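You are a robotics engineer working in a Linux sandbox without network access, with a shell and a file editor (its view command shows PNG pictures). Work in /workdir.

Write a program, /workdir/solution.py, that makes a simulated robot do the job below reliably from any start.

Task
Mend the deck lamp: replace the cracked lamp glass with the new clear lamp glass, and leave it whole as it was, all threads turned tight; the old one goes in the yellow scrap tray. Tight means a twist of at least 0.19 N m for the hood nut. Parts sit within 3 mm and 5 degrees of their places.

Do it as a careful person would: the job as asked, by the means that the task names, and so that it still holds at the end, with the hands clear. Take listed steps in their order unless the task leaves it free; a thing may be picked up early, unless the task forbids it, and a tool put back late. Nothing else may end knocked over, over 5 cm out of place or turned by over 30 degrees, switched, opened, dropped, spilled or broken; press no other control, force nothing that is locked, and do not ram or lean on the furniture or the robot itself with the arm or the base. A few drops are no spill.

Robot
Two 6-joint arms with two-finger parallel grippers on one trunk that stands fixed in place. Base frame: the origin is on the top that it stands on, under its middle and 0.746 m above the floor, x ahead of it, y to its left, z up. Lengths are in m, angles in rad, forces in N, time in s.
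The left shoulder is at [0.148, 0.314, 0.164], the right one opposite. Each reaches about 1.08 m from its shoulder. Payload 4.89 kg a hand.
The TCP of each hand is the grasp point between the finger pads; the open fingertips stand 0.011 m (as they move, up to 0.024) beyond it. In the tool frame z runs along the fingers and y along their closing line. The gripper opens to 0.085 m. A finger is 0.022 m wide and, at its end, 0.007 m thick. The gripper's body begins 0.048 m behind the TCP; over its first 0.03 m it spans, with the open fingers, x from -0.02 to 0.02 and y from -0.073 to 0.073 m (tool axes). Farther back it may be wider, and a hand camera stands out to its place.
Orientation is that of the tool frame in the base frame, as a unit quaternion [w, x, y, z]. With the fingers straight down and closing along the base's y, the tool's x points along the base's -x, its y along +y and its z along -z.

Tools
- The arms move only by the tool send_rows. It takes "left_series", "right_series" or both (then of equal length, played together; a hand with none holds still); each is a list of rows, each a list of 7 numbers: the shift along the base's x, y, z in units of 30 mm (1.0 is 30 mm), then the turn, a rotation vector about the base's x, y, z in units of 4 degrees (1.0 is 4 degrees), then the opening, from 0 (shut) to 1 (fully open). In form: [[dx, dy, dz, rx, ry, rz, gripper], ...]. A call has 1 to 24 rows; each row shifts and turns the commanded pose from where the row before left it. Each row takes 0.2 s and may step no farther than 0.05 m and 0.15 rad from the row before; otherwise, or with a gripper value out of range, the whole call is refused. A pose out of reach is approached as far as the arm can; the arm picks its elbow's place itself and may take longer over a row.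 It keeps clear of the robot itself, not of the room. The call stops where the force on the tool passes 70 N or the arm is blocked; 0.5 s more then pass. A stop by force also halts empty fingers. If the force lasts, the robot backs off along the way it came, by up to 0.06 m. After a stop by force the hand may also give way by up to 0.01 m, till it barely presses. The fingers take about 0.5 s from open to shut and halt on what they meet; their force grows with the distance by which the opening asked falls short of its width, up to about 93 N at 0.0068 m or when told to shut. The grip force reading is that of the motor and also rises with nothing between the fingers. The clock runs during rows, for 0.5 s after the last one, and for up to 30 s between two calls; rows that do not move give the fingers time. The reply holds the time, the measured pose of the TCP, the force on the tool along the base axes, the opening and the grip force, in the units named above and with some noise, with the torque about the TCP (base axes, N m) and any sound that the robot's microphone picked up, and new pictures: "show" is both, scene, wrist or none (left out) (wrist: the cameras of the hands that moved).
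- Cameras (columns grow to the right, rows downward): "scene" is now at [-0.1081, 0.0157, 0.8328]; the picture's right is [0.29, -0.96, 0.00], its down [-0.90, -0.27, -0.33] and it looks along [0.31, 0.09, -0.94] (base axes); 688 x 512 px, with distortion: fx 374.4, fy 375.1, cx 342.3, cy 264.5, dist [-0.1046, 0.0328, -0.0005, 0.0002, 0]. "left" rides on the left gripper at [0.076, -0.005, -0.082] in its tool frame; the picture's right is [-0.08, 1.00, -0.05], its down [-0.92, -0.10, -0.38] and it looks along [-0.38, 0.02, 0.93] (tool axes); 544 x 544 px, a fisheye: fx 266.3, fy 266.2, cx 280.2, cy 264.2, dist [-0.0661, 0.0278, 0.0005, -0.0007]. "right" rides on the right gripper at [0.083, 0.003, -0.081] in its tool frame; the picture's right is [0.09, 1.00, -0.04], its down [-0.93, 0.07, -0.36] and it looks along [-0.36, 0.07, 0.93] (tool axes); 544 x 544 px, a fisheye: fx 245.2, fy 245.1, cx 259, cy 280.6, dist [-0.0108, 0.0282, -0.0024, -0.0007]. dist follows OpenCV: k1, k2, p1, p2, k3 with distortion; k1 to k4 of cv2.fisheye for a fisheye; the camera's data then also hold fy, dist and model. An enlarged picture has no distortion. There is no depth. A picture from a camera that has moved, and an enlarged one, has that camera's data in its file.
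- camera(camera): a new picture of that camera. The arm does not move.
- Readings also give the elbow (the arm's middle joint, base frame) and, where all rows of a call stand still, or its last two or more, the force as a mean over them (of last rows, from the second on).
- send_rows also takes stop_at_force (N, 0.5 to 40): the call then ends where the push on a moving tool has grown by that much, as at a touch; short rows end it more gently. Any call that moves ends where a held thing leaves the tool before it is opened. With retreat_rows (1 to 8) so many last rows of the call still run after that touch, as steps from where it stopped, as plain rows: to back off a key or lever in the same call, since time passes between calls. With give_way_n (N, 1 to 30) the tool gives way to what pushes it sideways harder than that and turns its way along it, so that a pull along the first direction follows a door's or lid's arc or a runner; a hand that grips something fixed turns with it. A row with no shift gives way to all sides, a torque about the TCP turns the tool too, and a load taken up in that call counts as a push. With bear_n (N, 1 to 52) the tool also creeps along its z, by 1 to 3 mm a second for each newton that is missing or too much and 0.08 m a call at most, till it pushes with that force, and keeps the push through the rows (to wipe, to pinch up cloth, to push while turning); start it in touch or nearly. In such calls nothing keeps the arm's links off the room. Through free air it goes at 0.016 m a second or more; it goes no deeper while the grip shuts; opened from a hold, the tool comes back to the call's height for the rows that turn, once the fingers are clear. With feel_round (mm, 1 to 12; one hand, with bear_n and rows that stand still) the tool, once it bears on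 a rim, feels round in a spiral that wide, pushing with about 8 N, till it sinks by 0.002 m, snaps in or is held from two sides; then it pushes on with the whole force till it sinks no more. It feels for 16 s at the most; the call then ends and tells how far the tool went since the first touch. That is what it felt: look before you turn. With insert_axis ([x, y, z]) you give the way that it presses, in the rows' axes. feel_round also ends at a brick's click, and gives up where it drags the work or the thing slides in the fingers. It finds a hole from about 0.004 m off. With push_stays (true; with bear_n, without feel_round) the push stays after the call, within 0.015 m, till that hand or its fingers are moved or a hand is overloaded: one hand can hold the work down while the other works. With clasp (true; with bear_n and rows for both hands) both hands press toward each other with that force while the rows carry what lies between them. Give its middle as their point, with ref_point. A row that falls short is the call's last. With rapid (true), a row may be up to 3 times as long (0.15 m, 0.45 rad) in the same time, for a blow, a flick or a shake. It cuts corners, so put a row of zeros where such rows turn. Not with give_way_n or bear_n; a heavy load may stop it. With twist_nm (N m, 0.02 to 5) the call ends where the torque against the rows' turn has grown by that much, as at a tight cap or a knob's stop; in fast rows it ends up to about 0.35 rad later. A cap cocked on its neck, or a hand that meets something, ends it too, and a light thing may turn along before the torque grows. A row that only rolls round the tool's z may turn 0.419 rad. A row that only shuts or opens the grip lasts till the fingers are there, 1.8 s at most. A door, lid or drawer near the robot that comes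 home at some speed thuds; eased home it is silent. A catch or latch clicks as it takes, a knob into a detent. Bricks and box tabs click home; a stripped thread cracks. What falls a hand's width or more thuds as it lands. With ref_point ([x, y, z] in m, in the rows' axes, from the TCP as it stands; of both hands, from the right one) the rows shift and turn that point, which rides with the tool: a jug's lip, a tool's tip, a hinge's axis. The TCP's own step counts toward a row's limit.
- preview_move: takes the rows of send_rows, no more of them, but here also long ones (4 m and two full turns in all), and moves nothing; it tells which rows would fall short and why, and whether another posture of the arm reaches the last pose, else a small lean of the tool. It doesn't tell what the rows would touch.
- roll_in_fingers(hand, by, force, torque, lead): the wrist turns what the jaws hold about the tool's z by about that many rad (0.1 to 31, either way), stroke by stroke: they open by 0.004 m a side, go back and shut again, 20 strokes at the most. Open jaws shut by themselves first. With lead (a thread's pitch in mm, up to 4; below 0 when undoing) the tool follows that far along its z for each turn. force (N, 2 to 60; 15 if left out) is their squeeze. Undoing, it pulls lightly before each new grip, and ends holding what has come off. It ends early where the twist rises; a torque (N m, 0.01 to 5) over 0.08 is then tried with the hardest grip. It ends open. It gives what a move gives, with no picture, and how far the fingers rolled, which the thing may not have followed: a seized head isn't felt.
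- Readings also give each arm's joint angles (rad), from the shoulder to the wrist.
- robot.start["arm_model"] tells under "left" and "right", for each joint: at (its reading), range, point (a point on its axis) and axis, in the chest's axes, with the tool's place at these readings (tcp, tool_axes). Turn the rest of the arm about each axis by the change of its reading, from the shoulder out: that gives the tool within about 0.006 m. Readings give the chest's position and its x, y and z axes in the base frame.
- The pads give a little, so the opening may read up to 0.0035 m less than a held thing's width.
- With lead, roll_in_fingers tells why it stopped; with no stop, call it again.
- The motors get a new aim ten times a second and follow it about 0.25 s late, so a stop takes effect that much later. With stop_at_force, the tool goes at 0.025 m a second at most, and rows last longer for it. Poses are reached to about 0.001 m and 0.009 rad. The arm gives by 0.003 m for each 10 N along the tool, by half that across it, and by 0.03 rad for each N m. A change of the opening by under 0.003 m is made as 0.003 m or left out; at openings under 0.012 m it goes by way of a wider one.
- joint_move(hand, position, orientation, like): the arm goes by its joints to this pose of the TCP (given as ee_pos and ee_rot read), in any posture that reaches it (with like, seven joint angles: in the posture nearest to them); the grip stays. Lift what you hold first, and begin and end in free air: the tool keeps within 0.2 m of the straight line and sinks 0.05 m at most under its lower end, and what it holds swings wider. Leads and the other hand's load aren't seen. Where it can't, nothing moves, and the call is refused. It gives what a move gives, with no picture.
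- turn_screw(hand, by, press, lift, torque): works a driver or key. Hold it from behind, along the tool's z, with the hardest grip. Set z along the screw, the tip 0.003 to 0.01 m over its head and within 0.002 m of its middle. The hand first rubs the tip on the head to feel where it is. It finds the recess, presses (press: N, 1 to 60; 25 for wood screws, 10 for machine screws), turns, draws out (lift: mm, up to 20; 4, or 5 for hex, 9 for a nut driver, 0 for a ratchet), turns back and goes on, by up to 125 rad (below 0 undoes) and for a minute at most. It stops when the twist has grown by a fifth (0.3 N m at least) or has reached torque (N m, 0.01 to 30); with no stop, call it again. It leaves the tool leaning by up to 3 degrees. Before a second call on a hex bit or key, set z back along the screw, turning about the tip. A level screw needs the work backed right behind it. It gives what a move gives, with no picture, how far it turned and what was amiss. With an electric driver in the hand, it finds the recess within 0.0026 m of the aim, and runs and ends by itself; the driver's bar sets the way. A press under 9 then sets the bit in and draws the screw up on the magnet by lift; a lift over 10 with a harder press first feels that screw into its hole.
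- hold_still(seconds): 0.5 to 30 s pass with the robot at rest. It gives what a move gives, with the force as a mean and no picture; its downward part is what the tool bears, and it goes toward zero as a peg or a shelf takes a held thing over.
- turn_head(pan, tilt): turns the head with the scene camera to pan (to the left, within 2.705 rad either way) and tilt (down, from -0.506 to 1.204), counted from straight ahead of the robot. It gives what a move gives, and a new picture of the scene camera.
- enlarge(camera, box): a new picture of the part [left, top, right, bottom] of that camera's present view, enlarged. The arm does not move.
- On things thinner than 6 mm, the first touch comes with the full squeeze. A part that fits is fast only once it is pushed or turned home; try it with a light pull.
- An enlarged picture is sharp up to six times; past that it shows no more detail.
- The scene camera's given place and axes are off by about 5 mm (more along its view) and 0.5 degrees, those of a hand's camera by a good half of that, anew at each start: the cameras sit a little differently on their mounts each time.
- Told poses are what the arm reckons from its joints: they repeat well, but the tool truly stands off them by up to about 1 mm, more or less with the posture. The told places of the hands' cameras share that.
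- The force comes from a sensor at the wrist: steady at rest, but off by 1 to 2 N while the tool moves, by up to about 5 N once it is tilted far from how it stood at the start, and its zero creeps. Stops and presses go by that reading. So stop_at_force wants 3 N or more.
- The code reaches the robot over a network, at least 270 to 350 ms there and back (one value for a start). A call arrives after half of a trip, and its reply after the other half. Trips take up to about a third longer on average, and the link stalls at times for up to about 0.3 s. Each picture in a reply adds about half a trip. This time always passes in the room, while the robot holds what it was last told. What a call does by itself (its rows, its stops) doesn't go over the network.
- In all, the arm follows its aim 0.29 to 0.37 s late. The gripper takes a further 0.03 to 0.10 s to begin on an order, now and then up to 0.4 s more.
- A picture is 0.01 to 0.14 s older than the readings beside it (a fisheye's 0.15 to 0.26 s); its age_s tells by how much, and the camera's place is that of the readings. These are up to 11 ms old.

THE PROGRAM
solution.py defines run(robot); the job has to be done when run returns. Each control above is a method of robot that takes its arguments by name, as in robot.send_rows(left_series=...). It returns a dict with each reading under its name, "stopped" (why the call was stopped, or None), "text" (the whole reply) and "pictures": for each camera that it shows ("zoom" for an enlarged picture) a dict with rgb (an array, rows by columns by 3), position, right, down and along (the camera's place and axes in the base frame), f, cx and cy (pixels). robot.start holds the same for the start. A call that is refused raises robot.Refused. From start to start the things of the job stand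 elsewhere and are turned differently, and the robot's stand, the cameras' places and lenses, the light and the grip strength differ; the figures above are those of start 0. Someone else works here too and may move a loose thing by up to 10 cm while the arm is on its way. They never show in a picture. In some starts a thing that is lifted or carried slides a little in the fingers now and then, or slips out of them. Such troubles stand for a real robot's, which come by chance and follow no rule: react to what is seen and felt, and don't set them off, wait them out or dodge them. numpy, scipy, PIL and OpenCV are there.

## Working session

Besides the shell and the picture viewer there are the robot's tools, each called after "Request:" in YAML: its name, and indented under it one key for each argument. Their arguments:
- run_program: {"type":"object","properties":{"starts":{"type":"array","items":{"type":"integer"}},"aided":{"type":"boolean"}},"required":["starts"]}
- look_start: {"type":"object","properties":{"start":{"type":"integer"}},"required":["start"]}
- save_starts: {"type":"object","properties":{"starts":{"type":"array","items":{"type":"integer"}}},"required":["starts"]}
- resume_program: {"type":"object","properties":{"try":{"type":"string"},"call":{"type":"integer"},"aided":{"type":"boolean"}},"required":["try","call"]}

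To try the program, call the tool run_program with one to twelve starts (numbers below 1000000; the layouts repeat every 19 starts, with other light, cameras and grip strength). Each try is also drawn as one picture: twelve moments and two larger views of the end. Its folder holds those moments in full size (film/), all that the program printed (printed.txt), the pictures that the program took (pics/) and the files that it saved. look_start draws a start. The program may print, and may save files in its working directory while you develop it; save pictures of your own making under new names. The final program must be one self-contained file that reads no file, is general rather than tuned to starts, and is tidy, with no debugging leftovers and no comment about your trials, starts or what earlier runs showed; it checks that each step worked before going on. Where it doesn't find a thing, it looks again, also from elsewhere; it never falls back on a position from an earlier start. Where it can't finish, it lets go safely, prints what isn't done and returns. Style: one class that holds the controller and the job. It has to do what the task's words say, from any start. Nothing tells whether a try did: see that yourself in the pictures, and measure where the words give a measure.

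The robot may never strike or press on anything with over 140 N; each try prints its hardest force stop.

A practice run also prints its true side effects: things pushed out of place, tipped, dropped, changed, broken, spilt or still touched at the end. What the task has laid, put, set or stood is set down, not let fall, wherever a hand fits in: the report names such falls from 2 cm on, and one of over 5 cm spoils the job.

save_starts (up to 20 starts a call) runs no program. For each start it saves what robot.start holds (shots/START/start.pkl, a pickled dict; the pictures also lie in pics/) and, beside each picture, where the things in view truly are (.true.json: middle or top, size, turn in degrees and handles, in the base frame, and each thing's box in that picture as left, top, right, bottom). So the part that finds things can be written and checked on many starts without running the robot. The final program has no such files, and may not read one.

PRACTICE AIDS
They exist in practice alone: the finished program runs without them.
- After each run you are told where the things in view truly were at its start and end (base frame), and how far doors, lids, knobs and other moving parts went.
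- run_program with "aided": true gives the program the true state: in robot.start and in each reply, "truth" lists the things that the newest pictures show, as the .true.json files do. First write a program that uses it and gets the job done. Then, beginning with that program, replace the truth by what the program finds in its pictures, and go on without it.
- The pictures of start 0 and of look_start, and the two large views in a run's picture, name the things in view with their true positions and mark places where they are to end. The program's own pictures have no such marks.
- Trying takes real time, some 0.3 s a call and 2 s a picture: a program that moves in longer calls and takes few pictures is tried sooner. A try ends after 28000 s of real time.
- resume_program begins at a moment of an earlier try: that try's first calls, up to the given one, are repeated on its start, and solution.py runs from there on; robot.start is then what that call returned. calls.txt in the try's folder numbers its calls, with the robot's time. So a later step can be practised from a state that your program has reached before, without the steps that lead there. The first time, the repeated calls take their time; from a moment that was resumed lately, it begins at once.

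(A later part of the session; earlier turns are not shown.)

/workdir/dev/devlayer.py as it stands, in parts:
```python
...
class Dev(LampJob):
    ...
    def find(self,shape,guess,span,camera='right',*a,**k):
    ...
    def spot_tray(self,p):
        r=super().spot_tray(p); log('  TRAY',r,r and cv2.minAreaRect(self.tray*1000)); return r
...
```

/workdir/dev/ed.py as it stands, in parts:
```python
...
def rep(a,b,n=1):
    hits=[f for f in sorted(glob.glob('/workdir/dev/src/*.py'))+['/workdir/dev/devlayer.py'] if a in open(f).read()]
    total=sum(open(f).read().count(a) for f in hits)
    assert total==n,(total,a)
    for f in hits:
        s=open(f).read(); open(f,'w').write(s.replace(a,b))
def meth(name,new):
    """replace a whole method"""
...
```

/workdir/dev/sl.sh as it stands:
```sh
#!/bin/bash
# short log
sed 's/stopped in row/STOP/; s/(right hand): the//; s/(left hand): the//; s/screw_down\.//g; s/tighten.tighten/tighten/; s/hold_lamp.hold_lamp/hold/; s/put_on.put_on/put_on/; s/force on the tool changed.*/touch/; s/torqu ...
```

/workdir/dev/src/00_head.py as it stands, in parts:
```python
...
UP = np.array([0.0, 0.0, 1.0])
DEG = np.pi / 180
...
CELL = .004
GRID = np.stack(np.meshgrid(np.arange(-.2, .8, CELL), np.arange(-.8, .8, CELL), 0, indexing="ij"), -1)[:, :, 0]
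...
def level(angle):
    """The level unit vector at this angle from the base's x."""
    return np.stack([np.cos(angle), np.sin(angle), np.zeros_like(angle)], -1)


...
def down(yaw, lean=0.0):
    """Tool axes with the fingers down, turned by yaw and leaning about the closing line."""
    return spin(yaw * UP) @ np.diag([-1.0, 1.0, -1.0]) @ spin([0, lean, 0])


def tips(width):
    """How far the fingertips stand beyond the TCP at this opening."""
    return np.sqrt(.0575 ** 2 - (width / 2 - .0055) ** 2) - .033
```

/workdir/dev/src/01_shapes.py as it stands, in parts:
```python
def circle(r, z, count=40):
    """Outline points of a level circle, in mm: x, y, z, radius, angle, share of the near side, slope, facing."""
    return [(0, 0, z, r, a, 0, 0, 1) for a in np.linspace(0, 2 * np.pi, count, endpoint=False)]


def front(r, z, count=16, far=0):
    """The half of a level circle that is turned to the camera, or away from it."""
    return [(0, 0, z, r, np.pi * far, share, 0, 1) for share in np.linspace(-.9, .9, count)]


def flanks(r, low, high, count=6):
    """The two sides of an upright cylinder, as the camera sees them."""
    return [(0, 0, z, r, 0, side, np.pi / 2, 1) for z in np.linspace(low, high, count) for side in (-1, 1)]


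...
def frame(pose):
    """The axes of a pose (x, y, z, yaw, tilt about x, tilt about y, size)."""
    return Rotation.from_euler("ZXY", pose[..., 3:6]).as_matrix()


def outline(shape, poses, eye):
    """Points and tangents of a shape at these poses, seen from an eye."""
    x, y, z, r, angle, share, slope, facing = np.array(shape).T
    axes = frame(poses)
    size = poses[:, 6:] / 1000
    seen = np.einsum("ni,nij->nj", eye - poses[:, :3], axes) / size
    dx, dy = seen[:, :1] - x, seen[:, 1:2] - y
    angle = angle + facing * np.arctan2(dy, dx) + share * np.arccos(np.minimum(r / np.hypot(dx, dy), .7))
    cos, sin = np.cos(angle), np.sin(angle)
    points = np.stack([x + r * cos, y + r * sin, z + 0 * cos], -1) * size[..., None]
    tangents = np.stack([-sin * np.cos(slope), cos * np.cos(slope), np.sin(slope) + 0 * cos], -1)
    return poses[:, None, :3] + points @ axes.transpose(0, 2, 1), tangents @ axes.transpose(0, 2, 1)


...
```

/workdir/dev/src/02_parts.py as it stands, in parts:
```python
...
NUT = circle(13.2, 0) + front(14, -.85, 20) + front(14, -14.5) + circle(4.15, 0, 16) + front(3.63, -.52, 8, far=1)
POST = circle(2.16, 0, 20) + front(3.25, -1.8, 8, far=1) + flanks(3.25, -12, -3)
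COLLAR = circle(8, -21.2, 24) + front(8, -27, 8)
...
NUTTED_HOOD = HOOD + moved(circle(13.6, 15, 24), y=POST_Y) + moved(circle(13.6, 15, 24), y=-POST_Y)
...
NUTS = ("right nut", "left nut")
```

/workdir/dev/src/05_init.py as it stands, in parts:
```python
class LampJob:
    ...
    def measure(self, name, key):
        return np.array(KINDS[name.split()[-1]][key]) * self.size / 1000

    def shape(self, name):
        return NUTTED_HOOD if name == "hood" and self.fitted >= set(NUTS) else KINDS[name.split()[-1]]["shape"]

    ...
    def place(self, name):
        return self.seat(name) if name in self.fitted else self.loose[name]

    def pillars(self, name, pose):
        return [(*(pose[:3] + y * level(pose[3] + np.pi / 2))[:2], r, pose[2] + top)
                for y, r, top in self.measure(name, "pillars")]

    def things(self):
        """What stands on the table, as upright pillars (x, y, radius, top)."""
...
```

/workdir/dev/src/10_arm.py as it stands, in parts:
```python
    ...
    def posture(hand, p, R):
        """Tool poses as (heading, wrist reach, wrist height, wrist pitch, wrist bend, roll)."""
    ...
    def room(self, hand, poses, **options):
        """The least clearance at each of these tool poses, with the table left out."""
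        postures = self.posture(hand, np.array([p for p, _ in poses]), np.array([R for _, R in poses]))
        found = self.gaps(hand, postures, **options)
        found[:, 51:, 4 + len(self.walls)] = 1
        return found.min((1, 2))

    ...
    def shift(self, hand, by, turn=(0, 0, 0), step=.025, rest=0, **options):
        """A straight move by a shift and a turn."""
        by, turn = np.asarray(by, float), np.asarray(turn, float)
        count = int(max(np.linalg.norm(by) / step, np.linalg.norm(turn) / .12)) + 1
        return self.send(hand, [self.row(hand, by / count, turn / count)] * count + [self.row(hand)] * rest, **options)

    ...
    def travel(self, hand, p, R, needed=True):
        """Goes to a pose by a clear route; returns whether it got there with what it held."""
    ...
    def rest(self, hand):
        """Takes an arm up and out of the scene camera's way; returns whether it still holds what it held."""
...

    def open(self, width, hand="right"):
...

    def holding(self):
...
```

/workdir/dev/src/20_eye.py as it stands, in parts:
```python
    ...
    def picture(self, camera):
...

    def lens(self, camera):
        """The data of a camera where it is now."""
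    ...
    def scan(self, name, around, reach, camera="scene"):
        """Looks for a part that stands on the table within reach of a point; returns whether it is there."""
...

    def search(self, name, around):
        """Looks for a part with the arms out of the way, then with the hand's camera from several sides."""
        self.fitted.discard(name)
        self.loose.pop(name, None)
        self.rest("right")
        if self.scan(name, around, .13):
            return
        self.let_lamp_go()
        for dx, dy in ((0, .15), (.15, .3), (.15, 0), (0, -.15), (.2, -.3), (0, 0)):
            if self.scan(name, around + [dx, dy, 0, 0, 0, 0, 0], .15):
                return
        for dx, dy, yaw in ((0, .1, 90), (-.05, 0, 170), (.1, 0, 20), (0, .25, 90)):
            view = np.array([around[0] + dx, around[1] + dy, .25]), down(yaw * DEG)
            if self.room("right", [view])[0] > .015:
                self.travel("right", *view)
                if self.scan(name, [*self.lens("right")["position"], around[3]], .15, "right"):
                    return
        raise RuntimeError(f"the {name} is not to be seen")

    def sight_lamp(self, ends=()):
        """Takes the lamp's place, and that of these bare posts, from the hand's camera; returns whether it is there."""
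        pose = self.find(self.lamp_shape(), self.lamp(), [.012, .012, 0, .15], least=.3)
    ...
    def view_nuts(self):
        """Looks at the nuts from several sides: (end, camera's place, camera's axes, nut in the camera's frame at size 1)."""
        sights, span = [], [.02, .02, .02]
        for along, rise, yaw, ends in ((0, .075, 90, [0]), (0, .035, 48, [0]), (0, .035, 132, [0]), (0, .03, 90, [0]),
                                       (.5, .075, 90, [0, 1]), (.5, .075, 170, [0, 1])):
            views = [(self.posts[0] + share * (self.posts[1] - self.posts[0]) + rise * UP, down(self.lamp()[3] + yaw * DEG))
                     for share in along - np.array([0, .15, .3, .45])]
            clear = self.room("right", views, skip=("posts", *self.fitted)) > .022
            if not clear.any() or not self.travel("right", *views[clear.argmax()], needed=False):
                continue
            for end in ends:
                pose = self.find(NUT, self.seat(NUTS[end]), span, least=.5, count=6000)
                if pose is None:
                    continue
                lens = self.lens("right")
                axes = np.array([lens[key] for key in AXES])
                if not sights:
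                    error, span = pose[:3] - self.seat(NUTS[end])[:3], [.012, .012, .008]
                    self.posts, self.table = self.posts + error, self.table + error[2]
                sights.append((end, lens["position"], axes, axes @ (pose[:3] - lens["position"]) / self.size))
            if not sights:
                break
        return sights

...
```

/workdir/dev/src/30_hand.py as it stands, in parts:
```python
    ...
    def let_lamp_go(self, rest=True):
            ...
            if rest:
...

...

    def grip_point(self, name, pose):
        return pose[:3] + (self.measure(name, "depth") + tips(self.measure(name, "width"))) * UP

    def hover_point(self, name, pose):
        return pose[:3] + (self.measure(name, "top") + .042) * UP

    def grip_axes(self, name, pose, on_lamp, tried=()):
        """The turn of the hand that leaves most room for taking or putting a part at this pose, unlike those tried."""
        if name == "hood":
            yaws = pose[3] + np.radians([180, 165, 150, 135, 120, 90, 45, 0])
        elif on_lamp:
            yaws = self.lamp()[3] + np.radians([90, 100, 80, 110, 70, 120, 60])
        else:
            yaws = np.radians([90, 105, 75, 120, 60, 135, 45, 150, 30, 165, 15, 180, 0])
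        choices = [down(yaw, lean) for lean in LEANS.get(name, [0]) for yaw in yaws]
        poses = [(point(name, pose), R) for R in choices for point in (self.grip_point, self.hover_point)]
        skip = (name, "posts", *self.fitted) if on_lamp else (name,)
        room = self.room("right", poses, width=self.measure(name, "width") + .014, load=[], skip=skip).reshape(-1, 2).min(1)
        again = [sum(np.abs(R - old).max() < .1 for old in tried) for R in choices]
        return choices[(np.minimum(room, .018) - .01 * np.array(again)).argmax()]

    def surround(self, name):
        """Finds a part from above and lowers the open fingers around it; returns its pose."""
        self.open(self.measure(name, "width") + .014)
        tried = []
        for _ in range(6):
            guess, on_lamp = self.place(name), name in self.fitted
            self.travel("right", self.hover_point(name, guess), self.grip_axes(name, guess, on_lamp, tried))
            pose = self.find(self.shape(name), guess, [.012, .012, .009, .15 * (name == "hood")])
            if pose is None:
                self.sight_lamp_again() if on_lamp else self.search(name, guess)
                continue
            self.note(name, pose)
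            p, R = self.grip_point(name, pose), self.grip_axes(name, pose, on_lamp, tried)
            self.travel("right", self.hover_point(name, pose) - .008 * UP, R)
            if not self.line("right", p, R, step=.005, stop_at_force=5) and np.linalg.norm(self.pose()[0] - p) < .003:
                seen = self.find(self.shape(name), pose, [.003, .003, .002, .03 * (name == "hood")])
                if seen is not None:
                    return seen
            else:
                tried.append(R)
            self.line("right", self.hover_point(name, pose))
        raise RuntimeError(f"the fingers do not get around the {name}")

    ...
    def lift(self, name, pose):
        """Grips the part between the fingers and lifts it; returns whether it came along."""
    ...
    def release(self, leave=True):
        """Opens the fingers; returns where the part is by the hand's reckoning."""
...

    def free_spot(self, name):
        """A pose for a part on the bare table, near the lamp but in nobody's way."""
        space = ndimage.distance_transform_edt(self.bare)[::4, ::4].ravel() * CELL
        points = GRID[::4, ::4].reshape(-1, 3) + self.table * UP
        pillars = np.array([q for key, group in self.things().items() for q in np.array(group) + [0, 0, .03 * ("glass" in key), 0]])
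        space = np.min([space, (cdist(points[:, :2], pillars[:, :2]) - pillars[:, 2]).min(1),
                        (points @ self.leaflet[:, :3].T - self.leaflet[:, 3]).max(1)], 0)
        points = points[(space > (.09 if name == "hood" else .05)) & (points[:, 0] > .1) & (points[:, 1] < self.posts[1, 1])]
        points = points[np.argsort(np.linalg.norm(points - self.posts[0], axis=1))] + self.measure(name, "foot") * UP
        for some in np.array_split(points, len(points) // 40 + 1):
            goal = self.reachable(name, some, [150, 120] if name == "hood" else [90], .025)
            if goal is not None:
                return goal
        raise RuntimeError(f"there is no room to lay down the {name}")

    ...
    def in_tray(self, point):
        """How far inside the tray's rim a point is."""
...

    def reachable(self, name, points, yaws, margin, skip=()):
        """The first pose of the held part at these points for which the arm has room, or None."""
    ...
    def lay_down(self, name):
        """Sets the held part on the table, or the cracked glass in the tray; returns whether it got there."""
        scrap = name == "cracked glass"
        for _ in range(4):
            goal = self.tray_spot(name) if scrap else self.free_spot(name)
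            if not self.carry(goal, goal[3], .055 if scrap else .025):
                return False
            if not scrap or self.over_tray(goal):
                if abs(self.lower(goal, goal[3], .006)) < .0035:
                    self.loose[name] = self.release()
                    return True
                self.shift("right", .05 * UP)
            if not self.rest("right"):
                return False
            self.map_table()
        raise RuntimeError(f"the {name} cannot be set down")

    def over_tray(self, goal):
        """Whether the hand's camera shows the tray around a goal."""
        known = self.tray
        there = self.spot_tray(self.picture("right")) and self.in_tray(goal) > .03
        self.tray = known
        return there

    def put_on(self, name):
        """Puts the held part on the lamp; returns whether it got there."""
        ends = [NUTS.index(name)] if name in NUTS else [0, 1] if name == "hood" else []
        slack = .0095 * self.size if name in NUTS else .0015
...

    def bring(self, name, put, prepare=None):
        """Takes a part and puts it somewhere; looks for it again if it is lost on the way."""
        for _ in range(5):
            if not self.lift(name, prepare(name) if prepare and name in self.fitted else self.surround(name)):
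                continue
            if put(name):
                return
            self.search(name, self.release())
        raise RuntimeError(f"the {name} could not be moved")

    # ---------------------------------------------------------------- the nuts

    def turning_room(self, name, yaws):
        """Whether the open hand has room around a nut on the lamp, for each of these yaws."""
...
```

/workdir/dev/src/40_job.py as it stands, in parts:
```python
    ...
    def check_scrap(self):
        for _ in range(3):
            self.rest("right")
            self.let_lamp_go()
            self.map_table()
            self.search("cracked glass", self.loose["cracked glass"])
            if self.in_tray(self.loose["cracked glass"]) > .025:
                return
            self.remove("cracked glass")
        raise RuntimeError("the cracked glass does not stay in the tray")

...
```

View /workdir/v/a.png

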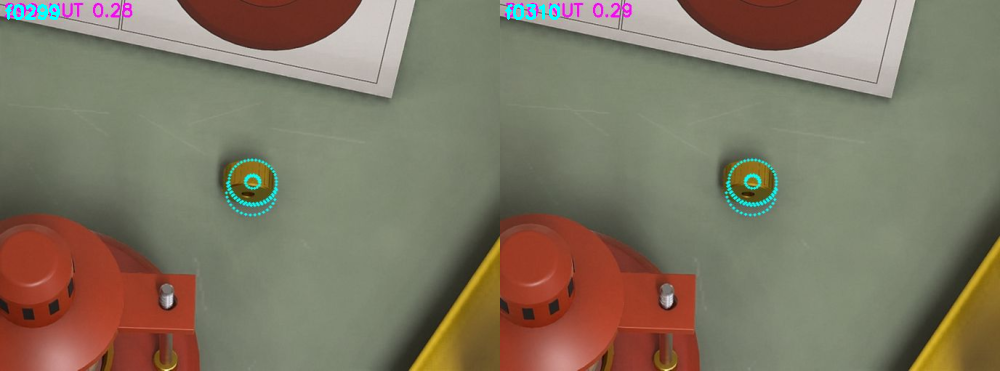

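```bash
cd /workdir/dev && cat ed.py && cp -r src src_037 && cat > e1.py <<'E'
from ed import *
rep('''            clear = self.room("right", views, skip=("posts", *self.fitted)) > .022
            if not clear.any() or not self.travel("right", *views[clear.argmax()], needed=False):''',
'''            room = np.minimum(self.room("right", views, skip=("posts", *self.fitted)), .022) - .0015 * np.arange(4)
            if room.max() < .003 or not self.travel("right", *views[room.argmax()], needed=False):''')
meth('over_tray','''    def over_tray(self, goal):
        """Whether the hand's camera shows the tray around a goal, or its two unhidden corners where they were."""
        known, R = self.tray, self.pose()[1]
        if not self.spot_tray(self.picture("right")):
            return False
        diagonals = R[:2, :2] @ [[.7, .7], [.7, -.7]]
        moved_by = np.abs((self.tray @ diagonals).max(0) - (known @ diagonals).max(0)).max()
        there, self.tray = self.in_tray(goal) > .035 or moved_by < .02, known
        return there
''')
rep('''POST = circle(2.16''','''LYING_NUT = circle(13.4, 0, 24) + circle(4.15, 0, 8) + front(14, -14.5, 20) + flanks(14, -13, -2, 10)
POST = circle(2.16''')
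rep('''    def shape(self, name):
        return NUTTED_HOOD''','''    def shape(self, name, lying=False):
        if lying and name in NUTS:
            return LYING_NUT
        return NUTTED_HOOD''')
rep('''    def pillars(self, name, pose):
''','''    def middle(self, name, pose):
        return pose[:3] - frame(pose)[:, 2] * self.measure(name, "foot") / 2

    def pillars(self, name, pose):
        if lies(pose):
            width, length = self.measure(name, "width"), self.measure(name, "foot")
            return [(*self.middle(name, pose)[:2], np.hypot(width, length) / 2, self.table + width)]
''')
rep('''def outline(shape, poses, eye):''','''def lies(pose):
    """Whether a pose is that of a part on its side."""
    return pose[5] > 1


def outline(shape, poses, eye):''')
meth('scan','''    def scan(self, name, around, reach, camera="scene", lying=False):
        """Looks for a part that stands or lies on the table within reach of a point; returns whether it is there."""
        guess = np.array([*around[:2], self.table + self.measure(name, "foot"), around[3], 0, 0, self.size])
        shape, turn = self.shape(name, lying), np.pi / 2 if name == "hood" else 0
        if lying:
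            guess[2], guess[5], turn = self.table + self.measure(name, "width") / 2, np.pi / 2, np.pi
        others = [other for other in (*self.fitted, *self.loose) if other != name and (lying or self.shape(other) is shape)]
        rough = self.find(shape, guess, [reach, reach, 0, turn], camera, .2, 60000 if lying else 30000, others)
        pose = None if rough is None else self.find(shape, rough, [.01, .01, 0, turn / 10], camera, .55 if lying else .42)
        if pose is not None:
            self.loose[name] = pose
        return pose is not None
''')
meth('search','''    def search(self, name, around):
        """Looks for a part with the arms out of the way, then with the hand's camera from several sides."""
        self.fitted.discard(name)
        self.loose.pop(name, None)
        self.rest("right")
        if self.scan(name, around, .13):
            return
        self.let_lamp_go()
        ways = (False,) if name == "hood" else (False, True)
        for lying in ways:
            for dx, dy, reach in ((0, 0, .07), (0, 0, .15), (0, .15, .15), (.15, .3, .15), (.15, 0, .15), (0, -.15, .15), (.2, -.3, .15)):
                if self.scan(name, around + [dx, dy, 0, 0, 0, 0, 0], reach, lying=lying):
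                    return
        for dx, dy, yaw in ((0, .1, 90), (-.05, 0, 170), (.1, 0, 20), (0, .25, 90)):
            view = np.array([around[0] + dx, around[1] + dy, .25]), down(yaw * DEG)
            if self.room("right", [view])[0] > .015:
                self.travel("right", *view)
                if any(self.scan(name, [*self.lens("right")["position"], around[3]], .15, "right", lying) for lying in ways):
                    return
        raise RuntimeError(f"the {name} is not to be seen")
''')
meth('grip_point','''    def grip_point(self, name, pose):
        above = tips(self.measure(name, "width")) - .008 * lies(pose)
        return pose[:3] + self.measure(name, "depth") * frame(pose)[:, 2] + above * UP
''')
meth('hover_point','''    def hover_point(self, name, pose):
        return np.array([*self.grip_point(name, pose)[:2], max(top for *_, top in self.pillars(name, pose)) + .042])
''')
rep('''        if name == "hood":
            yaws = pose[3] + np.radians([180''','''        if lies(pose):
            return down(pose[3] + np.pi)
        if name == "hood":
            yaws = pose[3] + np.radians([180''')
rep('''    def surround(self, name):
''','''    def handier_end(self, name, pose):
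        """The pose of a lying part, counted from that one of its two like ends that leaves the hand more room."""
        poses = pose, pose + [*(-self.measure(name, "foot") * level(pose[3])), np.pi, 0, 0, 0]
        grips = [(self.grip_point(name, either), self.grip_axes(name, either, False)) for either in poses]
        return poses[self.room("right", grips, skip=[name]).argmax()]

    def surround(self, name):
''')
rep('''            guess, on_lamp = self.place(name), name in self.fitted
''','''            guess, on_lamp = self.place(name), name in self.fitted
            shape, turn = self.shape(name, lies(guess)), .15 * (name == "hood")
            if lies(guess):
                guess, turn = self.handier_end(name, guess), .3
''')
rep('''self.find(self.shape(name), guess, [.012, .012, .009, .15 * (name == "hood")])''','''self.find(shape, guess, [.012, .012, .009, turn])''')
rep('''self.find(self.shape(name), pose, [.003, .003, .002, .03 * (name == "hood")])''','''self.find(shape, pose, [.003, .003, .002, turn / 5])''')
meth('free_spot','''    def free_points(self, name):
        """Places for a part on the bare table that are in nobody's way, those near the lamp first."""
        space = ndimage.distance_transform_edt(self.bare)[::4, ::4].ravel() * CELL
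        points = GRID[::4, ::4].reshape(-1, 3) + self.table * UP
        pillars = np.array([q for key, group in self.things().items() for q in np.array(group) + [0, 0, .03 * ("glass" in key), 0]])
        space = np.min([space, (cdist(points[:, :2], pillars[:, :2]) - pillars[:, 2]).min(1),
                        (points @ self.leaflet[:, :3].T - self.leaflet[:, 3]).max(1)], 0)
        points = points[(space > (.09 if name == "hood" else .05)) & (points[:, 0] > .1) & (points[:, 1] < self.posts[1, 1])]
        return points[np.argsort(np.linalg.norm(points - self.posts[0], axis=1))]

    def free_spot(self, name):
        """A pose on the bare table at which the held part can be set down."""
        points = self.free_points(name) + self.measure(name, "foot") * UP
        for some in np.array_split(points, len(points) // 40 + 1):
            goal = self.reachable(name, some, [150, 120] if name == "hood" else [90], .025)
            if goal is not None:
                return goal
        raise RuntimeError(f"there is no room to lay down the {name}")
''')
rep('''    def over_tray(self, goal):''','''    def stand_up(self, name):
        """Sets down a part that was taken lying, with the hand leaning so far that it settles on its foot."""
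        height, lean = (.023, 55) if name in NUTS else (self.measure(name, "foot") + self.measure(name, "depth") + .006, 78)
        poses = [(point + height * UP, down(yaw * DEG, lean * DEG)) for point in self.free_points(name)[:600:5] for yaw in range(0, 360, 30)]
        postures = self.posture("right", np.array([p for p, _ in poses]), np.array([R for _, R in poses]))
        gaps = self.gaps("right", postures, width=self.measure(name, "width") + .01, load=[])
        gaps[:, 35:, 4 + len(self.walls)] = 1
        for i in np.flatnonzero(gaps.min((1, 2)) > .03)[:12:3]:
            if self.travel("right", poses[i][0] + .025 * UP, poses[i][1], needed=False):
                if self.shift("right", -.04 * UP, step=.002, stop_at_force=4):
                    return
            if not self.holding():
                return
        raise RuntimeError(f"the {name} cannot be stood up")

    def over_tray(self, goal):''')
meth('bring','''    def bring(self, name, put, prepare=None):
        """Takes a part and puts it somewhere; looks for it again if it is lost on the way or had to be stood up."""
        for _ in range(8):
            pose = prepare(name) if prepare and name in self.fitted else self.surround(name)
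            if not self.lift(name, pose):
                continue
            if lies(pose):
                self.stand_up(name)
            elif put(name):
                return
            self.search(name, self.release())
        raise RuntimeError(f"the {name} could not be moved")
''')
rep('''self.in_tray(self.loose["cracked glass"]) > .025''','''self.in_tray(self.middle("cracked glass", self.loose["cracked glass"])) > .025''')
E
python3 e1.py && cat devlayer.py mk.py | cut -c1-220; ls ../runs/037_start48/*.b64; sed -n '/^29[0-9] /p' ../runs/037_start48/log.txt | bash sl.sh | cut -c1-150; sed -n 292,299p ../runs/037_start48/calls.txt | cut -c1-120
```

```text
import glob
def rep(a,b,n=1):
    hits=[f for f in sorted(glob.glob('/workdir/dev/src/*.py'))+['/workdir/dev/devlayer.py'] if a in open(f).read()]
    total=sum(open(f).read().count(a) for f in hits)
    assert total==n,(total,a)
    for f in hits:
        s=open(f).read(); open(f,'w').write(s.replace(a,b))
def meth(name,new):
    """replace a whole method"""
    import re
    for f in sorted(glob.glob('/workdir/dev/src/*.py')):
        s=open(f).read(); m=re.search(r'^    def '+name+r'\(.*?(?=^    def |^    @|^    # ---|^def |\Z)',s,re.S|re.M)
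        if m:
            old=m[0]; tail=old[len(old.rstrip('\n')):]
            open(f,'w').write(s[:m.start()]+(new.strip('\n')+tail if new else '')+s[m.end():]); return
    raise KeyError(name)


# ======================= development layer
import builtins, pickle, base64, zlib, traceback, sys, os
np.set_printoptions(precision=4, suppress=True, linewidth=200)
_LOG=open('log.txt','w')
def log(*a): builtins.print(*a,file=_LOG,flush=True)
def mm(v,d=1): return '['+' '.join(f'{x*1000:.{d}f}' for x in np.ravel(v))+']'
def ps(q): return mm(q[:3])+' a['+' '.join(f'{x/DEG:.1f}' for x in q[3:6])+f'] s{q[6]:.3f}'
_match=match; LAST={}; SEEN={}
def match(picture,shape,guess,span,random,count=3000):
    q,f=_match(picture,shape,guess,span,random,count); LAST.update(pic=picture,q=q,f=f); return q,f
_ls=least_squares
def least_squares(*a,**k):
    r=_ls(*a,**k); log('  CAL',mm(r.x[:3]),np.degrees(r.x[3:6]).round(2),'s',r.x[11].round(4),'res',r.fun.round(2)); return r
SHAPES={id(v):k for k,v in list(globals().items()) if k.isupper() and isinstance(v,list)}
TRUE={'NUT':('hood nut',0),'GLASS':('glass',0),'HOOD':('lamp hood',.0506),'WHOLE_LAMP':('deck lamp',.157),'HOODED_LAMP':('deck lamp',.157),'OPEN_LAMP':('deck lamp',.157)}
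class Dev(LampJob):
    n=0; truth=[]
    def call(self,name,**k):
        r=super().call(name,**k); self.n+=1
        if 'truth' in r and name in('camera','enlarge'):
            self.truth=r['truth']
            for t in self.truth:
                c=np.array(t.get('centre',t.get('top')))
                if 'nut' not in t['name']:
                    o=SEEN.setdefault(t['name'],c)
                    if np.linalg.norm(o-c)>.008 and abs(o[2]-c[2])<.003: log('  TRUEMOVED',t['name'],o,c)
                    SEEN[t['name']]=c
        if name in('send_rows','hold_still','roll_in_fingers'):
            h='left' if 'left_series' in k else 'right'; p,R=self.pose(h); f=sys._getframe(); st=[]
            while f and f.f_code.co_name!='run': st.append(f.f_code.co_name); f=f.f_back
            st=[x for x in st if x not in('call','send','bring','remove','fit','fasten')][::-1]
            lean=np.degrees(R[:2,2]).round(1)
            log(f"{self.n} [{r['time']:.0f}] {'.'.join(st[-4:])} {h[0]} p{mm(p)} y{np.degrees(np.arctan2(-R[1,0],-R[0,0])):.1f} {lean if h=='right' else ''} F{self.force(h).round(1)} T{r[h+'_wrist_torque'][2]} w{r[h+'_gr
            if h=='right' and self.unloaded is not None and self.n%10==0: log('      L',(self.force('left')-self.unloaded).round(1))
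            for t in r['text'].split('\n'):
                if not t.startswith(('time','left_','right_','chest','head pan','left joints allow','right joints allow','stopped','hardest press','stops so far','fingers rolled','strokes')): log('   >>',t[:200])
        return r
    def find(self,shape,guess,span,camera='right',*a,**k):
        r=super().find(shape,guess,span,camera,*a,**k); q,f,p=LAST['q'],LAST['f'],LAST['pic']; nm=SHAPES.get(id(shape),'?'); e=''
        if nm in TRUE:
            c=[t for t in self.truth if TRUE[nm][0] in t['name'] and 'centre' in t]
            if c:
                t=min(c,key=lambda t:np.linalg.norm(t['centre'][:2]-q[:2])); e=f"err{mm(q[:3]-[*t['centre'][:2],t['foot_top_z'][1]-TRUE[nm][1]*self.size])} y{t['yaw']:.0f} t{t['tilt']}"
        log(f"{self.n}   FIND {nm} {camera[0]} {'ok' if r is not None else 'NONE'} {f:.2f} {ps(q)} d{mm((q-guess)[:3])} {e}")
        im=p['rgb'][...,::-1].copy()
        for u,v in project(p,outline(shape,q[None],p['position'])[0][0]): cv2.circle(im,(int(u*16),int(v*16)),24,(255,255,0),-1,cv2.LINE_AA,4)
        cv2.putText(im,f'{self.n} {nm} {f:.2f}',(5,22),0,.8,(255,0,255),2); cv2.imwrite(f'f{self.n:04d}.jpg',im,[1,80])
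        return r
    def route(self,hand,goal,margin=.018):
        r=super().route(hand,goal,margin)
        if r is None:
            D=self.gaps(hand,np.array([self.stance(hand),goal])); log('  NOROUTE',hand,margin,goal,[(d.min().round(4),tuple(map(int,np.unravel_index(d.argmin(),d.shape)))) for d in D],{k:len(v) for k,v in self.things().i
        return r
    def spot_leaflet(self,p):
        super().spot_leaflet(p); log('  LEAF',ps(LAST['q']),LAST['f'])
    def spot_tray(self,p):
        r=super().spot_tray(p); log('  TRAY',r,r and cv2.minAreaRect(self.tray*1000)); return r
    def dump(self,tag):
        d={k:v for k,v in self.__dict__.items() if k not in('robot','now','truth')}
        d['lenses']={c:{k:(np.zeros(v.shape,np.uint8) if k=='rgb' else v) for k,v in l.items() if k!='edges'} for c,l in self.lenses.items()}
        open(f'state_{self.n:04d}_{tag}.b64','w').write(base64.b64encode(zlib.compress(pickle.dumps(d))).decode())
    def swing(self,name):
        r=super().swing(name); log('  SWING',np.degrees(r).round()); return r
    def hold_lamp(self): super().hold_lamp(); log('  HOLD',self.stance('left').round(3))
    def screw_down(self,name): self.dump('screw'); return super().screw_down(name)
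    def tighten(self,*a): self.dump('tighten'); return super().tighten(*a)
    def put_on(self,name): self.dump('puton'); return super().put_on(name)
    def let_go(self): log(traceback.format_exc()); self.dump('fail'); super().let_go()
    def steps(self):
        def wrap(i,t,s):
            def run(): log(f'=== {i} {t}'); self.dump(f's{i}'); s()
            return t,run
        S=[wrap(i,*s) for i,s in enumerate(super().steps())]
        return ([wrap(-1,'extra',lambda:extra(self))] if 'extra' in globals() else [])+S[FIRST:LASTSTEP]+([wrap(99,'post',lambda:post(self))] if 'post' in globals() else [])
def run(robot):
    if STATE: robot.start.setdefault('pictures',{})
    j=Dev(robot)
    for t in robot.start.get('truth',[]): SEEN[t['name']]=np.array(t.get('centre',t.get('top')))
    if STATE: j.__dict__.update(pickle.loads(zlib.decompress(base64.b64decode(STATE))))
    j.run()
import sys,glob,argparse,py_compile
a=argparse.ArgumentParser(); a.add_argument('--final',action='store_true'); a.add_argument('--state'); a.add_argument('--first',type=int,default=0); a.add_argument('--last',type=int,default=99); a.add_argument('--extra')
s=''.join(open(f).read() for f in sorted(glob.glob('/workdir/dev/src/*.py')))
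if not a.final:
    s+=open('/workdir/dev/devlayer.py').read()+f"FIRST,LASTSTEP={a.first},{a.last}\nSTATE={open(glob.glob(a.state)[0]).read() if a.state else ''!r}\n"
    if a.extra: s+=open(a.extra).read()
open('/workdir/solution.py','w').write(s); compile(s,'solution.py','exec'); print(s.count('\n'),'lines')
../runs/037_start48/state_0000_s0.b64
../runs/037_start48/state_0002_s1.b64
../runs/037_start48/state_0030_s2.b64
../runs/037_start48/state_0033_s3.b64
../runs/037_start48/state_0036_s4.b64
../runs/037_start48/state_0123_s5.b64
../runs/037_start48/state_0197_s6.b64
../runs/037_start48/state_0214_s7.b64
../runs/037_start48/state_0231_s8.b64
../runs/037_start48/state_0239_s9.b64
../runs/037_start48/state_0248_puton.b64
../runs/037_start48/state_0257_s10.b64
../runs/037_start48/state_0266_puton.b64
../runs/037_start48/state_0278_s11.b64
../runs/037_start48/state_0293_puton.b64
../runs/037_start48/state_0326_fail.b64
290 FIND NUT r ok 0.86 [248.6 -64.5 12.4] d[0.2 -0.1 -0.2] err[-0.4 0.5 0.4] y-16 t0
291 [658] lift r p[248.1 -64.5 26.7] y90.3 F[-0.4 -0.4 0.9] T0.0 w23.3 g26 
292 [659] lift.shift r p[248.3 -64.6 34.6] y90.3 F[-0.2 -0.5 -1.1] T-0.02 w23.3 g26 
293 [661] lift.shift r p[248.1 -64.7 46.5] y90.3 F[-0.4 -0.3 -1.1] T-0.02 w23.3 g26 
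294 [662] put_on.carry.travel r p[247.2 -64.8 116.8] y90.3 F[-0.5 0.1 -0.6] T-0.03 w18.9 g0 STOP 5 held thing left the tool; the comma
295 [664] release.open r p[247.1 -64.7 117.0] y90.3 F[-0.4 -0. -0.7] T-0.02 w34.0 g0 
296 [666] release.line.shift r p[246.8 -65.0 144.6] y90.3 F[ 0. -0.3 -0.5] T-0.03 w34.0 g0 
297 [669] search.rest.travel r p[360.0 -286.6 541.4] y0.0 F[-0.5 0. -0.5] T-0.01 w34.0 g0 
298 FIND NUT s ok 0.40 [243.8 -70.5 12.6] d[-4.0 -5.7 0.0] err[-0.2 -1.5 -13.4] y-98 t90
299 FIND NUT s NONE 0.28 [243.7 -70.9 12.6] d[-0.1 -0.4 0.0] err[-0.3 -1.9 -13.4] y-98 t90
292 659.2 s send_rows
293 660.7 s send_rows
294 662.3 s send_rows
295 664.0 s send_rows
296 665.7 s send_rows
297 669.1 s send_rows
298 669.6 s enlarge
299 670.8 s enlarge
```

```bash
cd /workdir/dev && cat > x48.py <<'E'
def extra(self):
    self.held=None; self.aim['right']=self.pose(); self.open(.034)
    self.search('right nut',np.array([.247,-.065,.1,0,0,0,self.size]))
E
sed -i "s/TRUE={'NUT':('hood nut',0),/TRUE={'NUT':('hood nut',0),'LYING_NUT':('hood nut',0),/" devlayer.py
python3 mk.py --first 11 --last 12 --state '../runs/037_start48/state_0293_puton.b64' --extra x48.py
```

```text
1434 lines
```

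Request:
resume_program:
  try: "037_start48"
  call: 297
  aided: true

```text
start 48: the program ran to its end; ended at 990 s after 138 calls; force stops 0; side effects: dl tank is still touched; picture: runs/038_start48/film.png
truly, at the start (base frame, m): clear lamp glass middle [0.237, 0.158, 0.037], turned -116.0 degrees; lamp hood middle [0.151, 0.033, 0.14], turned -96.0 degrees; hood nut middle [0.156, 0.087, 0.13], turned -96.0 degrees; hood nut middle [0.145, -0.022, 0.13], turned -96.0 degrees; cracked lamp glass middle [0.151, 0.033, 0.08], turned -96.0 degrees; yellow scrap tray top [0.109, -0.202, 0.003], turned -128.0 degrees; leaflet middle [0.437, 0.025, 0.129], turned -107.0 degrees
truly, at the end (base frame, m): clear lamp glass middle [0.15, 0.031, 0.08], turned -123.0 degrees; lamp hood middle [0.149, 0.03, 0.14], turned -97.0 degrees; hood nut middle [0.295, -0.256, 0.006], turned -37.0 degrees; hood nut middle [0.144, -0.024, 0.13], turned 155.0 degrees; cracked lamp glass middle [0.101, -0.188, 0.041], turned -116.0 degrees; yellow scrap tray top [0.109, -0.202, 0.003], turned -128.0 degrees; deck lamp middle [0.15, 0.03, 0.067], turned -97.0 degrees; scrap tray middle [0.109, -0.202, 0.014], turned -128.0 degrees; leaflet middle [0.437, 0.025, 0.129], turned -107.0 degrees
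The lamp is mended and the cracked glass is in the tray.
```

```bash
cd /workdir/dev && cat ../runs/038_start48/log.txt | bash sl.sh | cut -c1-170 | head -56; grep "FIND NUT" ../runs/038_start48/log.txt | tail -4 | bash sl.sh
```

```text
=== -1 extra
294 [670] <lambda>.extra.open r p[360.1 -286.3 541.3] y0.0 F[-0.2 -0.2 -0.4] T-0.01 w34.0 g0 
295 FIND NUT s ok 0.36 [243.6 -70.6 12.6] d[-3.4 -5.6 0.0] err[-0.4 -1.6 -13.4] y-98 t90
296 FIND NUT s NONE 0.28 [243.7 -70.9 12.6] d[0.1 -0.3 0.0] err[-0.3 -1.9 -13.4] y-98 t90
297 [675] extra.search.let_lamp_go.shift l p[98.1 66.1 79.7] y-89.8 F[ 2.9 -0.2 0.9] T-0.19 w0.0 g70 
298 [682] search.let_lamp_go.rest.travel l p[41.6 -15.0 586.0] y-96.6 F[2.5 0.3 0.6] T-0.28 w0.0 g70 
299 [686] search.let_lamp_go.rest.travel l p[-186.7 345.9 690.7] y-131.7 F[-0.3 0.7 -0.3] T-0.03 w0.0 g70 
300 FIND NUT s ok 0.30 [244.1 -67.1 12.6] d[-2.9 -2.1 0.0] err[0.1 1.9 -13.4] y-98 t90
301 FIND NUT s NONE 0.27 [244.1 -67.1 12.6] d[-0.0 0.0 0.0] err[0.1 1.9 -13.4] y-98 t90
302 FIND NUT s ok 0.40 [243.9 -70.0 12.6] d[-3.1 -5.0 0.0] err[-0.1 -1.0 -13.4] y-98 t90
303 FIND NUT s NONE 0.29 [244.2 -67.5 12.6] d[0.3 2.5 0.0] err[0.2 1.5 -13.4] y-98 t90
304 FIND NUT s ok 0.35 [162.0 22.9 12.6] d[-85.0 -62.1 0.0] err[-82.0 91.9 -13.4] y-98 t90
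305 FIND NUT s NONE 0.30 [155.1 22.2 12.6] d[-6.9 -0.8 0.0] err[-88.9 91.2 -13.4] y-98 t90
306 FIND NUT s ok 0.39 [429.3 179.3 12.6] d[32.3 -55.7 0.0] err[185.3 248.3 -13.4] y-98 t90
307 FIND NUT s NONE 0.35 [429.7 179.9 12.6] d[0.4 0.6 0.0] err[185.7 248.9 -13.4] y-98 t90
308 FIND NUT s ok 0.44 [404.7 42.3 12.6] d[7.7 107.3 0.0] err[160.7 111.3 -13.4] y-98 t90
309 FIND NUT s NONE 0.32 [402.6 41.3 12.6] d[-2.2 -1.0 0.0] err[158.6 110.3 -13.4] y-98 t90
310 FIND NUT s ok 0.41 [243.9 -69.5 12.6] d[-3.1 145.5 0.0] err[-0.1 -0.5 -13.4] y-98 t90
311 FIND NUT s NONE 0.30 [244.2 -67.5 12.6] d[0.3 2.0 0.0] err[0.2 1.5 -13.4] y-98 t90
312 FIND NUT s ok 0.27 [591.6 -217.5 12.6] d[144.6 147.5 0.0] err[296.6 38.5 0.6] y-37 t0
313 FIND NUT s NONE 0.25 [593.6 -213.6 12.6] d[2.0 4.0 0.0] err[298.6 42.4 0.6] y-37 t0
314 FIND LYING_NUT s ok 0.76 [237.3 -68.2 11.7] a[172.3 0.0 90.0] s0.870 d[-9.7 -3.2 0.0] err[-6.7 0.8 -14.3] y-98 t90
315 FIND LYING_NUT s ok 0.74 [237.3 -68.2 11.7] a[172.8 0.0 90.0] s0.870 d[0.0 -0.0 0.0] err[-6.7 0.8 -14.3] y-98 t90
=== 11 screw on the right nut
316 [703] hold.open l p[-186.9 345.6 690.7] y-131.7 F[-0.5 0.7 -0.3] T-0.02 w0.0 g70 
317 [712] hold.travel l p[-42.9 115.7 98.4] y-174.7 F[2.1 0.4 0.6] T-0.22 w0.0 g70 
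318 [714] hold.travel l p[99.3 65.9 74.5] y-140.5 F[1.9 0. 0.7] T-0.13 w0.0 g70 
319 [716] hold.shift l p[99.2 65.9 74.6] y-140.4 F[1.8 0.1 0.6] T-0.13 w0.0 g70 
320 [718] hold.shift l p[99.1 65.9 61.9] y-140.4 F[ 2.3 -0.7 1.3] T-0.1 w0.0 g70 STOP 10 touch
321 [721] hold.shift l p[99.0 66.4 61.2] y-140.0 F[ 3. 1.6 24.2] T-0.19 w0.0 g69 
 HOLD [-1.468 0.162 0.009 -0.583 2.171 -1.28 ]
322 [722] surround.open r p[360.1 -286.3 541.3] y0.0 F[-0.2 -0.2 -0.4] T-0.01 w38.1 g0 
323 [728] surround.travel r p[305.7 -143.9 240.9] y109.1 F[-0.1 -0.5 0.2] T-0.02 w38.1 g0 
324 [732] surround.travel r p[240.1 -68.9 66.5] y172.8 F[-0.4 -0.5 0.3] T0.0 w38.1 g0 
325 FIND LYING_NUT r ok 0.78 [250.4 -69.7 9.7] a[352.3 0.0 90.0] s0.870 d[0.1 0.2 -2.0] err[6.4 -0.7 -16.3] y-98 t90
326 [734] surround.travel r p[240.5 -68.6 58.6] y172.7 F[-0.1 0. 0.4] T0.01 w38.1 g0 
327 [737] surround.line.shift r p[240.2 -68.6 26.3] y172.7 F[-0.4 -0.3 0.3] T0.0 w38.1 g0 
328 FIND LYING_NUT r ok 0.69 [250.1 -69.4 9.5] a[352.4 0.0 90.0] s0.870 d[-0.3 0.3 -0.2] err[6.1 -0.4 -16.5] y-98 t90
329 [739] lift r p[240.1 -68.7 26.2] y172.2 F[-0.7 -0.4 0.8] T-0.01 w22.6 g24 
330 [741] lift.shift r p[240.1 -68.8 34.4] y172.2 F[-0.6 -0.4 -0.8] T-0.03 w22.6 g24 
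 L [ 1.2 1.3 27.2]
331 [742] lift.shift r p[239.8 -68.8 46.7] y172.2 F[ 0. -0.2 -1.1] T-0.02 w22.6 g24 
332 [748] stand_up.travel r p[280.1 80.0 48.6] y90.4 F[ 1.3 -2.1 -2.6] T-0.17 w22.6 g24 
333 [752] stand_up.shift r p[280.1 80.1 22.0] y90.6 F[ 1.3 -2. -1.7] T-0.18 w22.6 g23 STOP 16 touch
334 [753] release.open r p[280.1 80.1 22.0] y90.4 F[ 1.1 -1.8 -2.2] T-0.16 w34.8 g0 
335 [755] release.line.shift r p[279.9 79.9 62.8] y90.3 F[ 1. -2. -2.6] T-0.14 w34.8 g0 
336 [761] search.rest.travel r p[359.6 -286.6 542.1] y-0.1 F[-0.1 0. -0.3] T-0.02 w34.8 g0 
337 FIND NUT s ok 0.84 [280.5 72.6 12.6] d[-0.4 12.0 0.0] 
338 FIND NUT s ok 0.75 [280.6 72.5 12.6] d[0.1 -0.1 0.0] 
339 [765] surround.open r p[359.5 -286.5 542.0] y-0.1 F[-0.3 0. -0.4] T-0.02 w38.9 g0 
340 [769] surround.travel r p[280.3 71.6 54.2] y74.8 F[-0.2 -0.5 0.3] T-0.01 w38.9 g0 
 L [ 1. 1. 26.8]
341 FIND NUT r ok 0.82 [281.2 73.9 12.0] d[0.6 1.4 -0.6] 
342 [772] surround.travel r p[281.5 74.2 45.7] y74.8 F[-0.1 -0.1 0.3] T0.0 w38.9 g0 
343 [773] surround.line.shift r p[281.6 73.6 26.1] y74.8 F[-0.4 -0.3 0.4] T-0.02 w38.9 g0 
344 FIND NUT r ok 0.85 [281.3 73.7 12.2] d[0.1 -0.2 0.2] 
415 FIND NUT r ok 0.82 [145.3 -22.6 137.0] d[-0.0 0.0 0.2] err[0.3 0.4 0.0] y-100 t180
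420 FIND NUT r ok 0.87 [145.1 -22.6 136.4] d[-0.1 0.0 -0.4] err[0.1 0.4 -0.6] y-172 t180
426 FIND NUT r ok 0.85 [144.6 -22.7 136.8] d[-0.5 -0.1 0.4] err[-0.4 0.3 -0.2] y170 t180
430 FIND NUT r ok 0.82 [143.8 -23.3 136.6] d[-0.9 -0.6 -0.2] err[-0.2 0.7 -0.4] y155 t180
```

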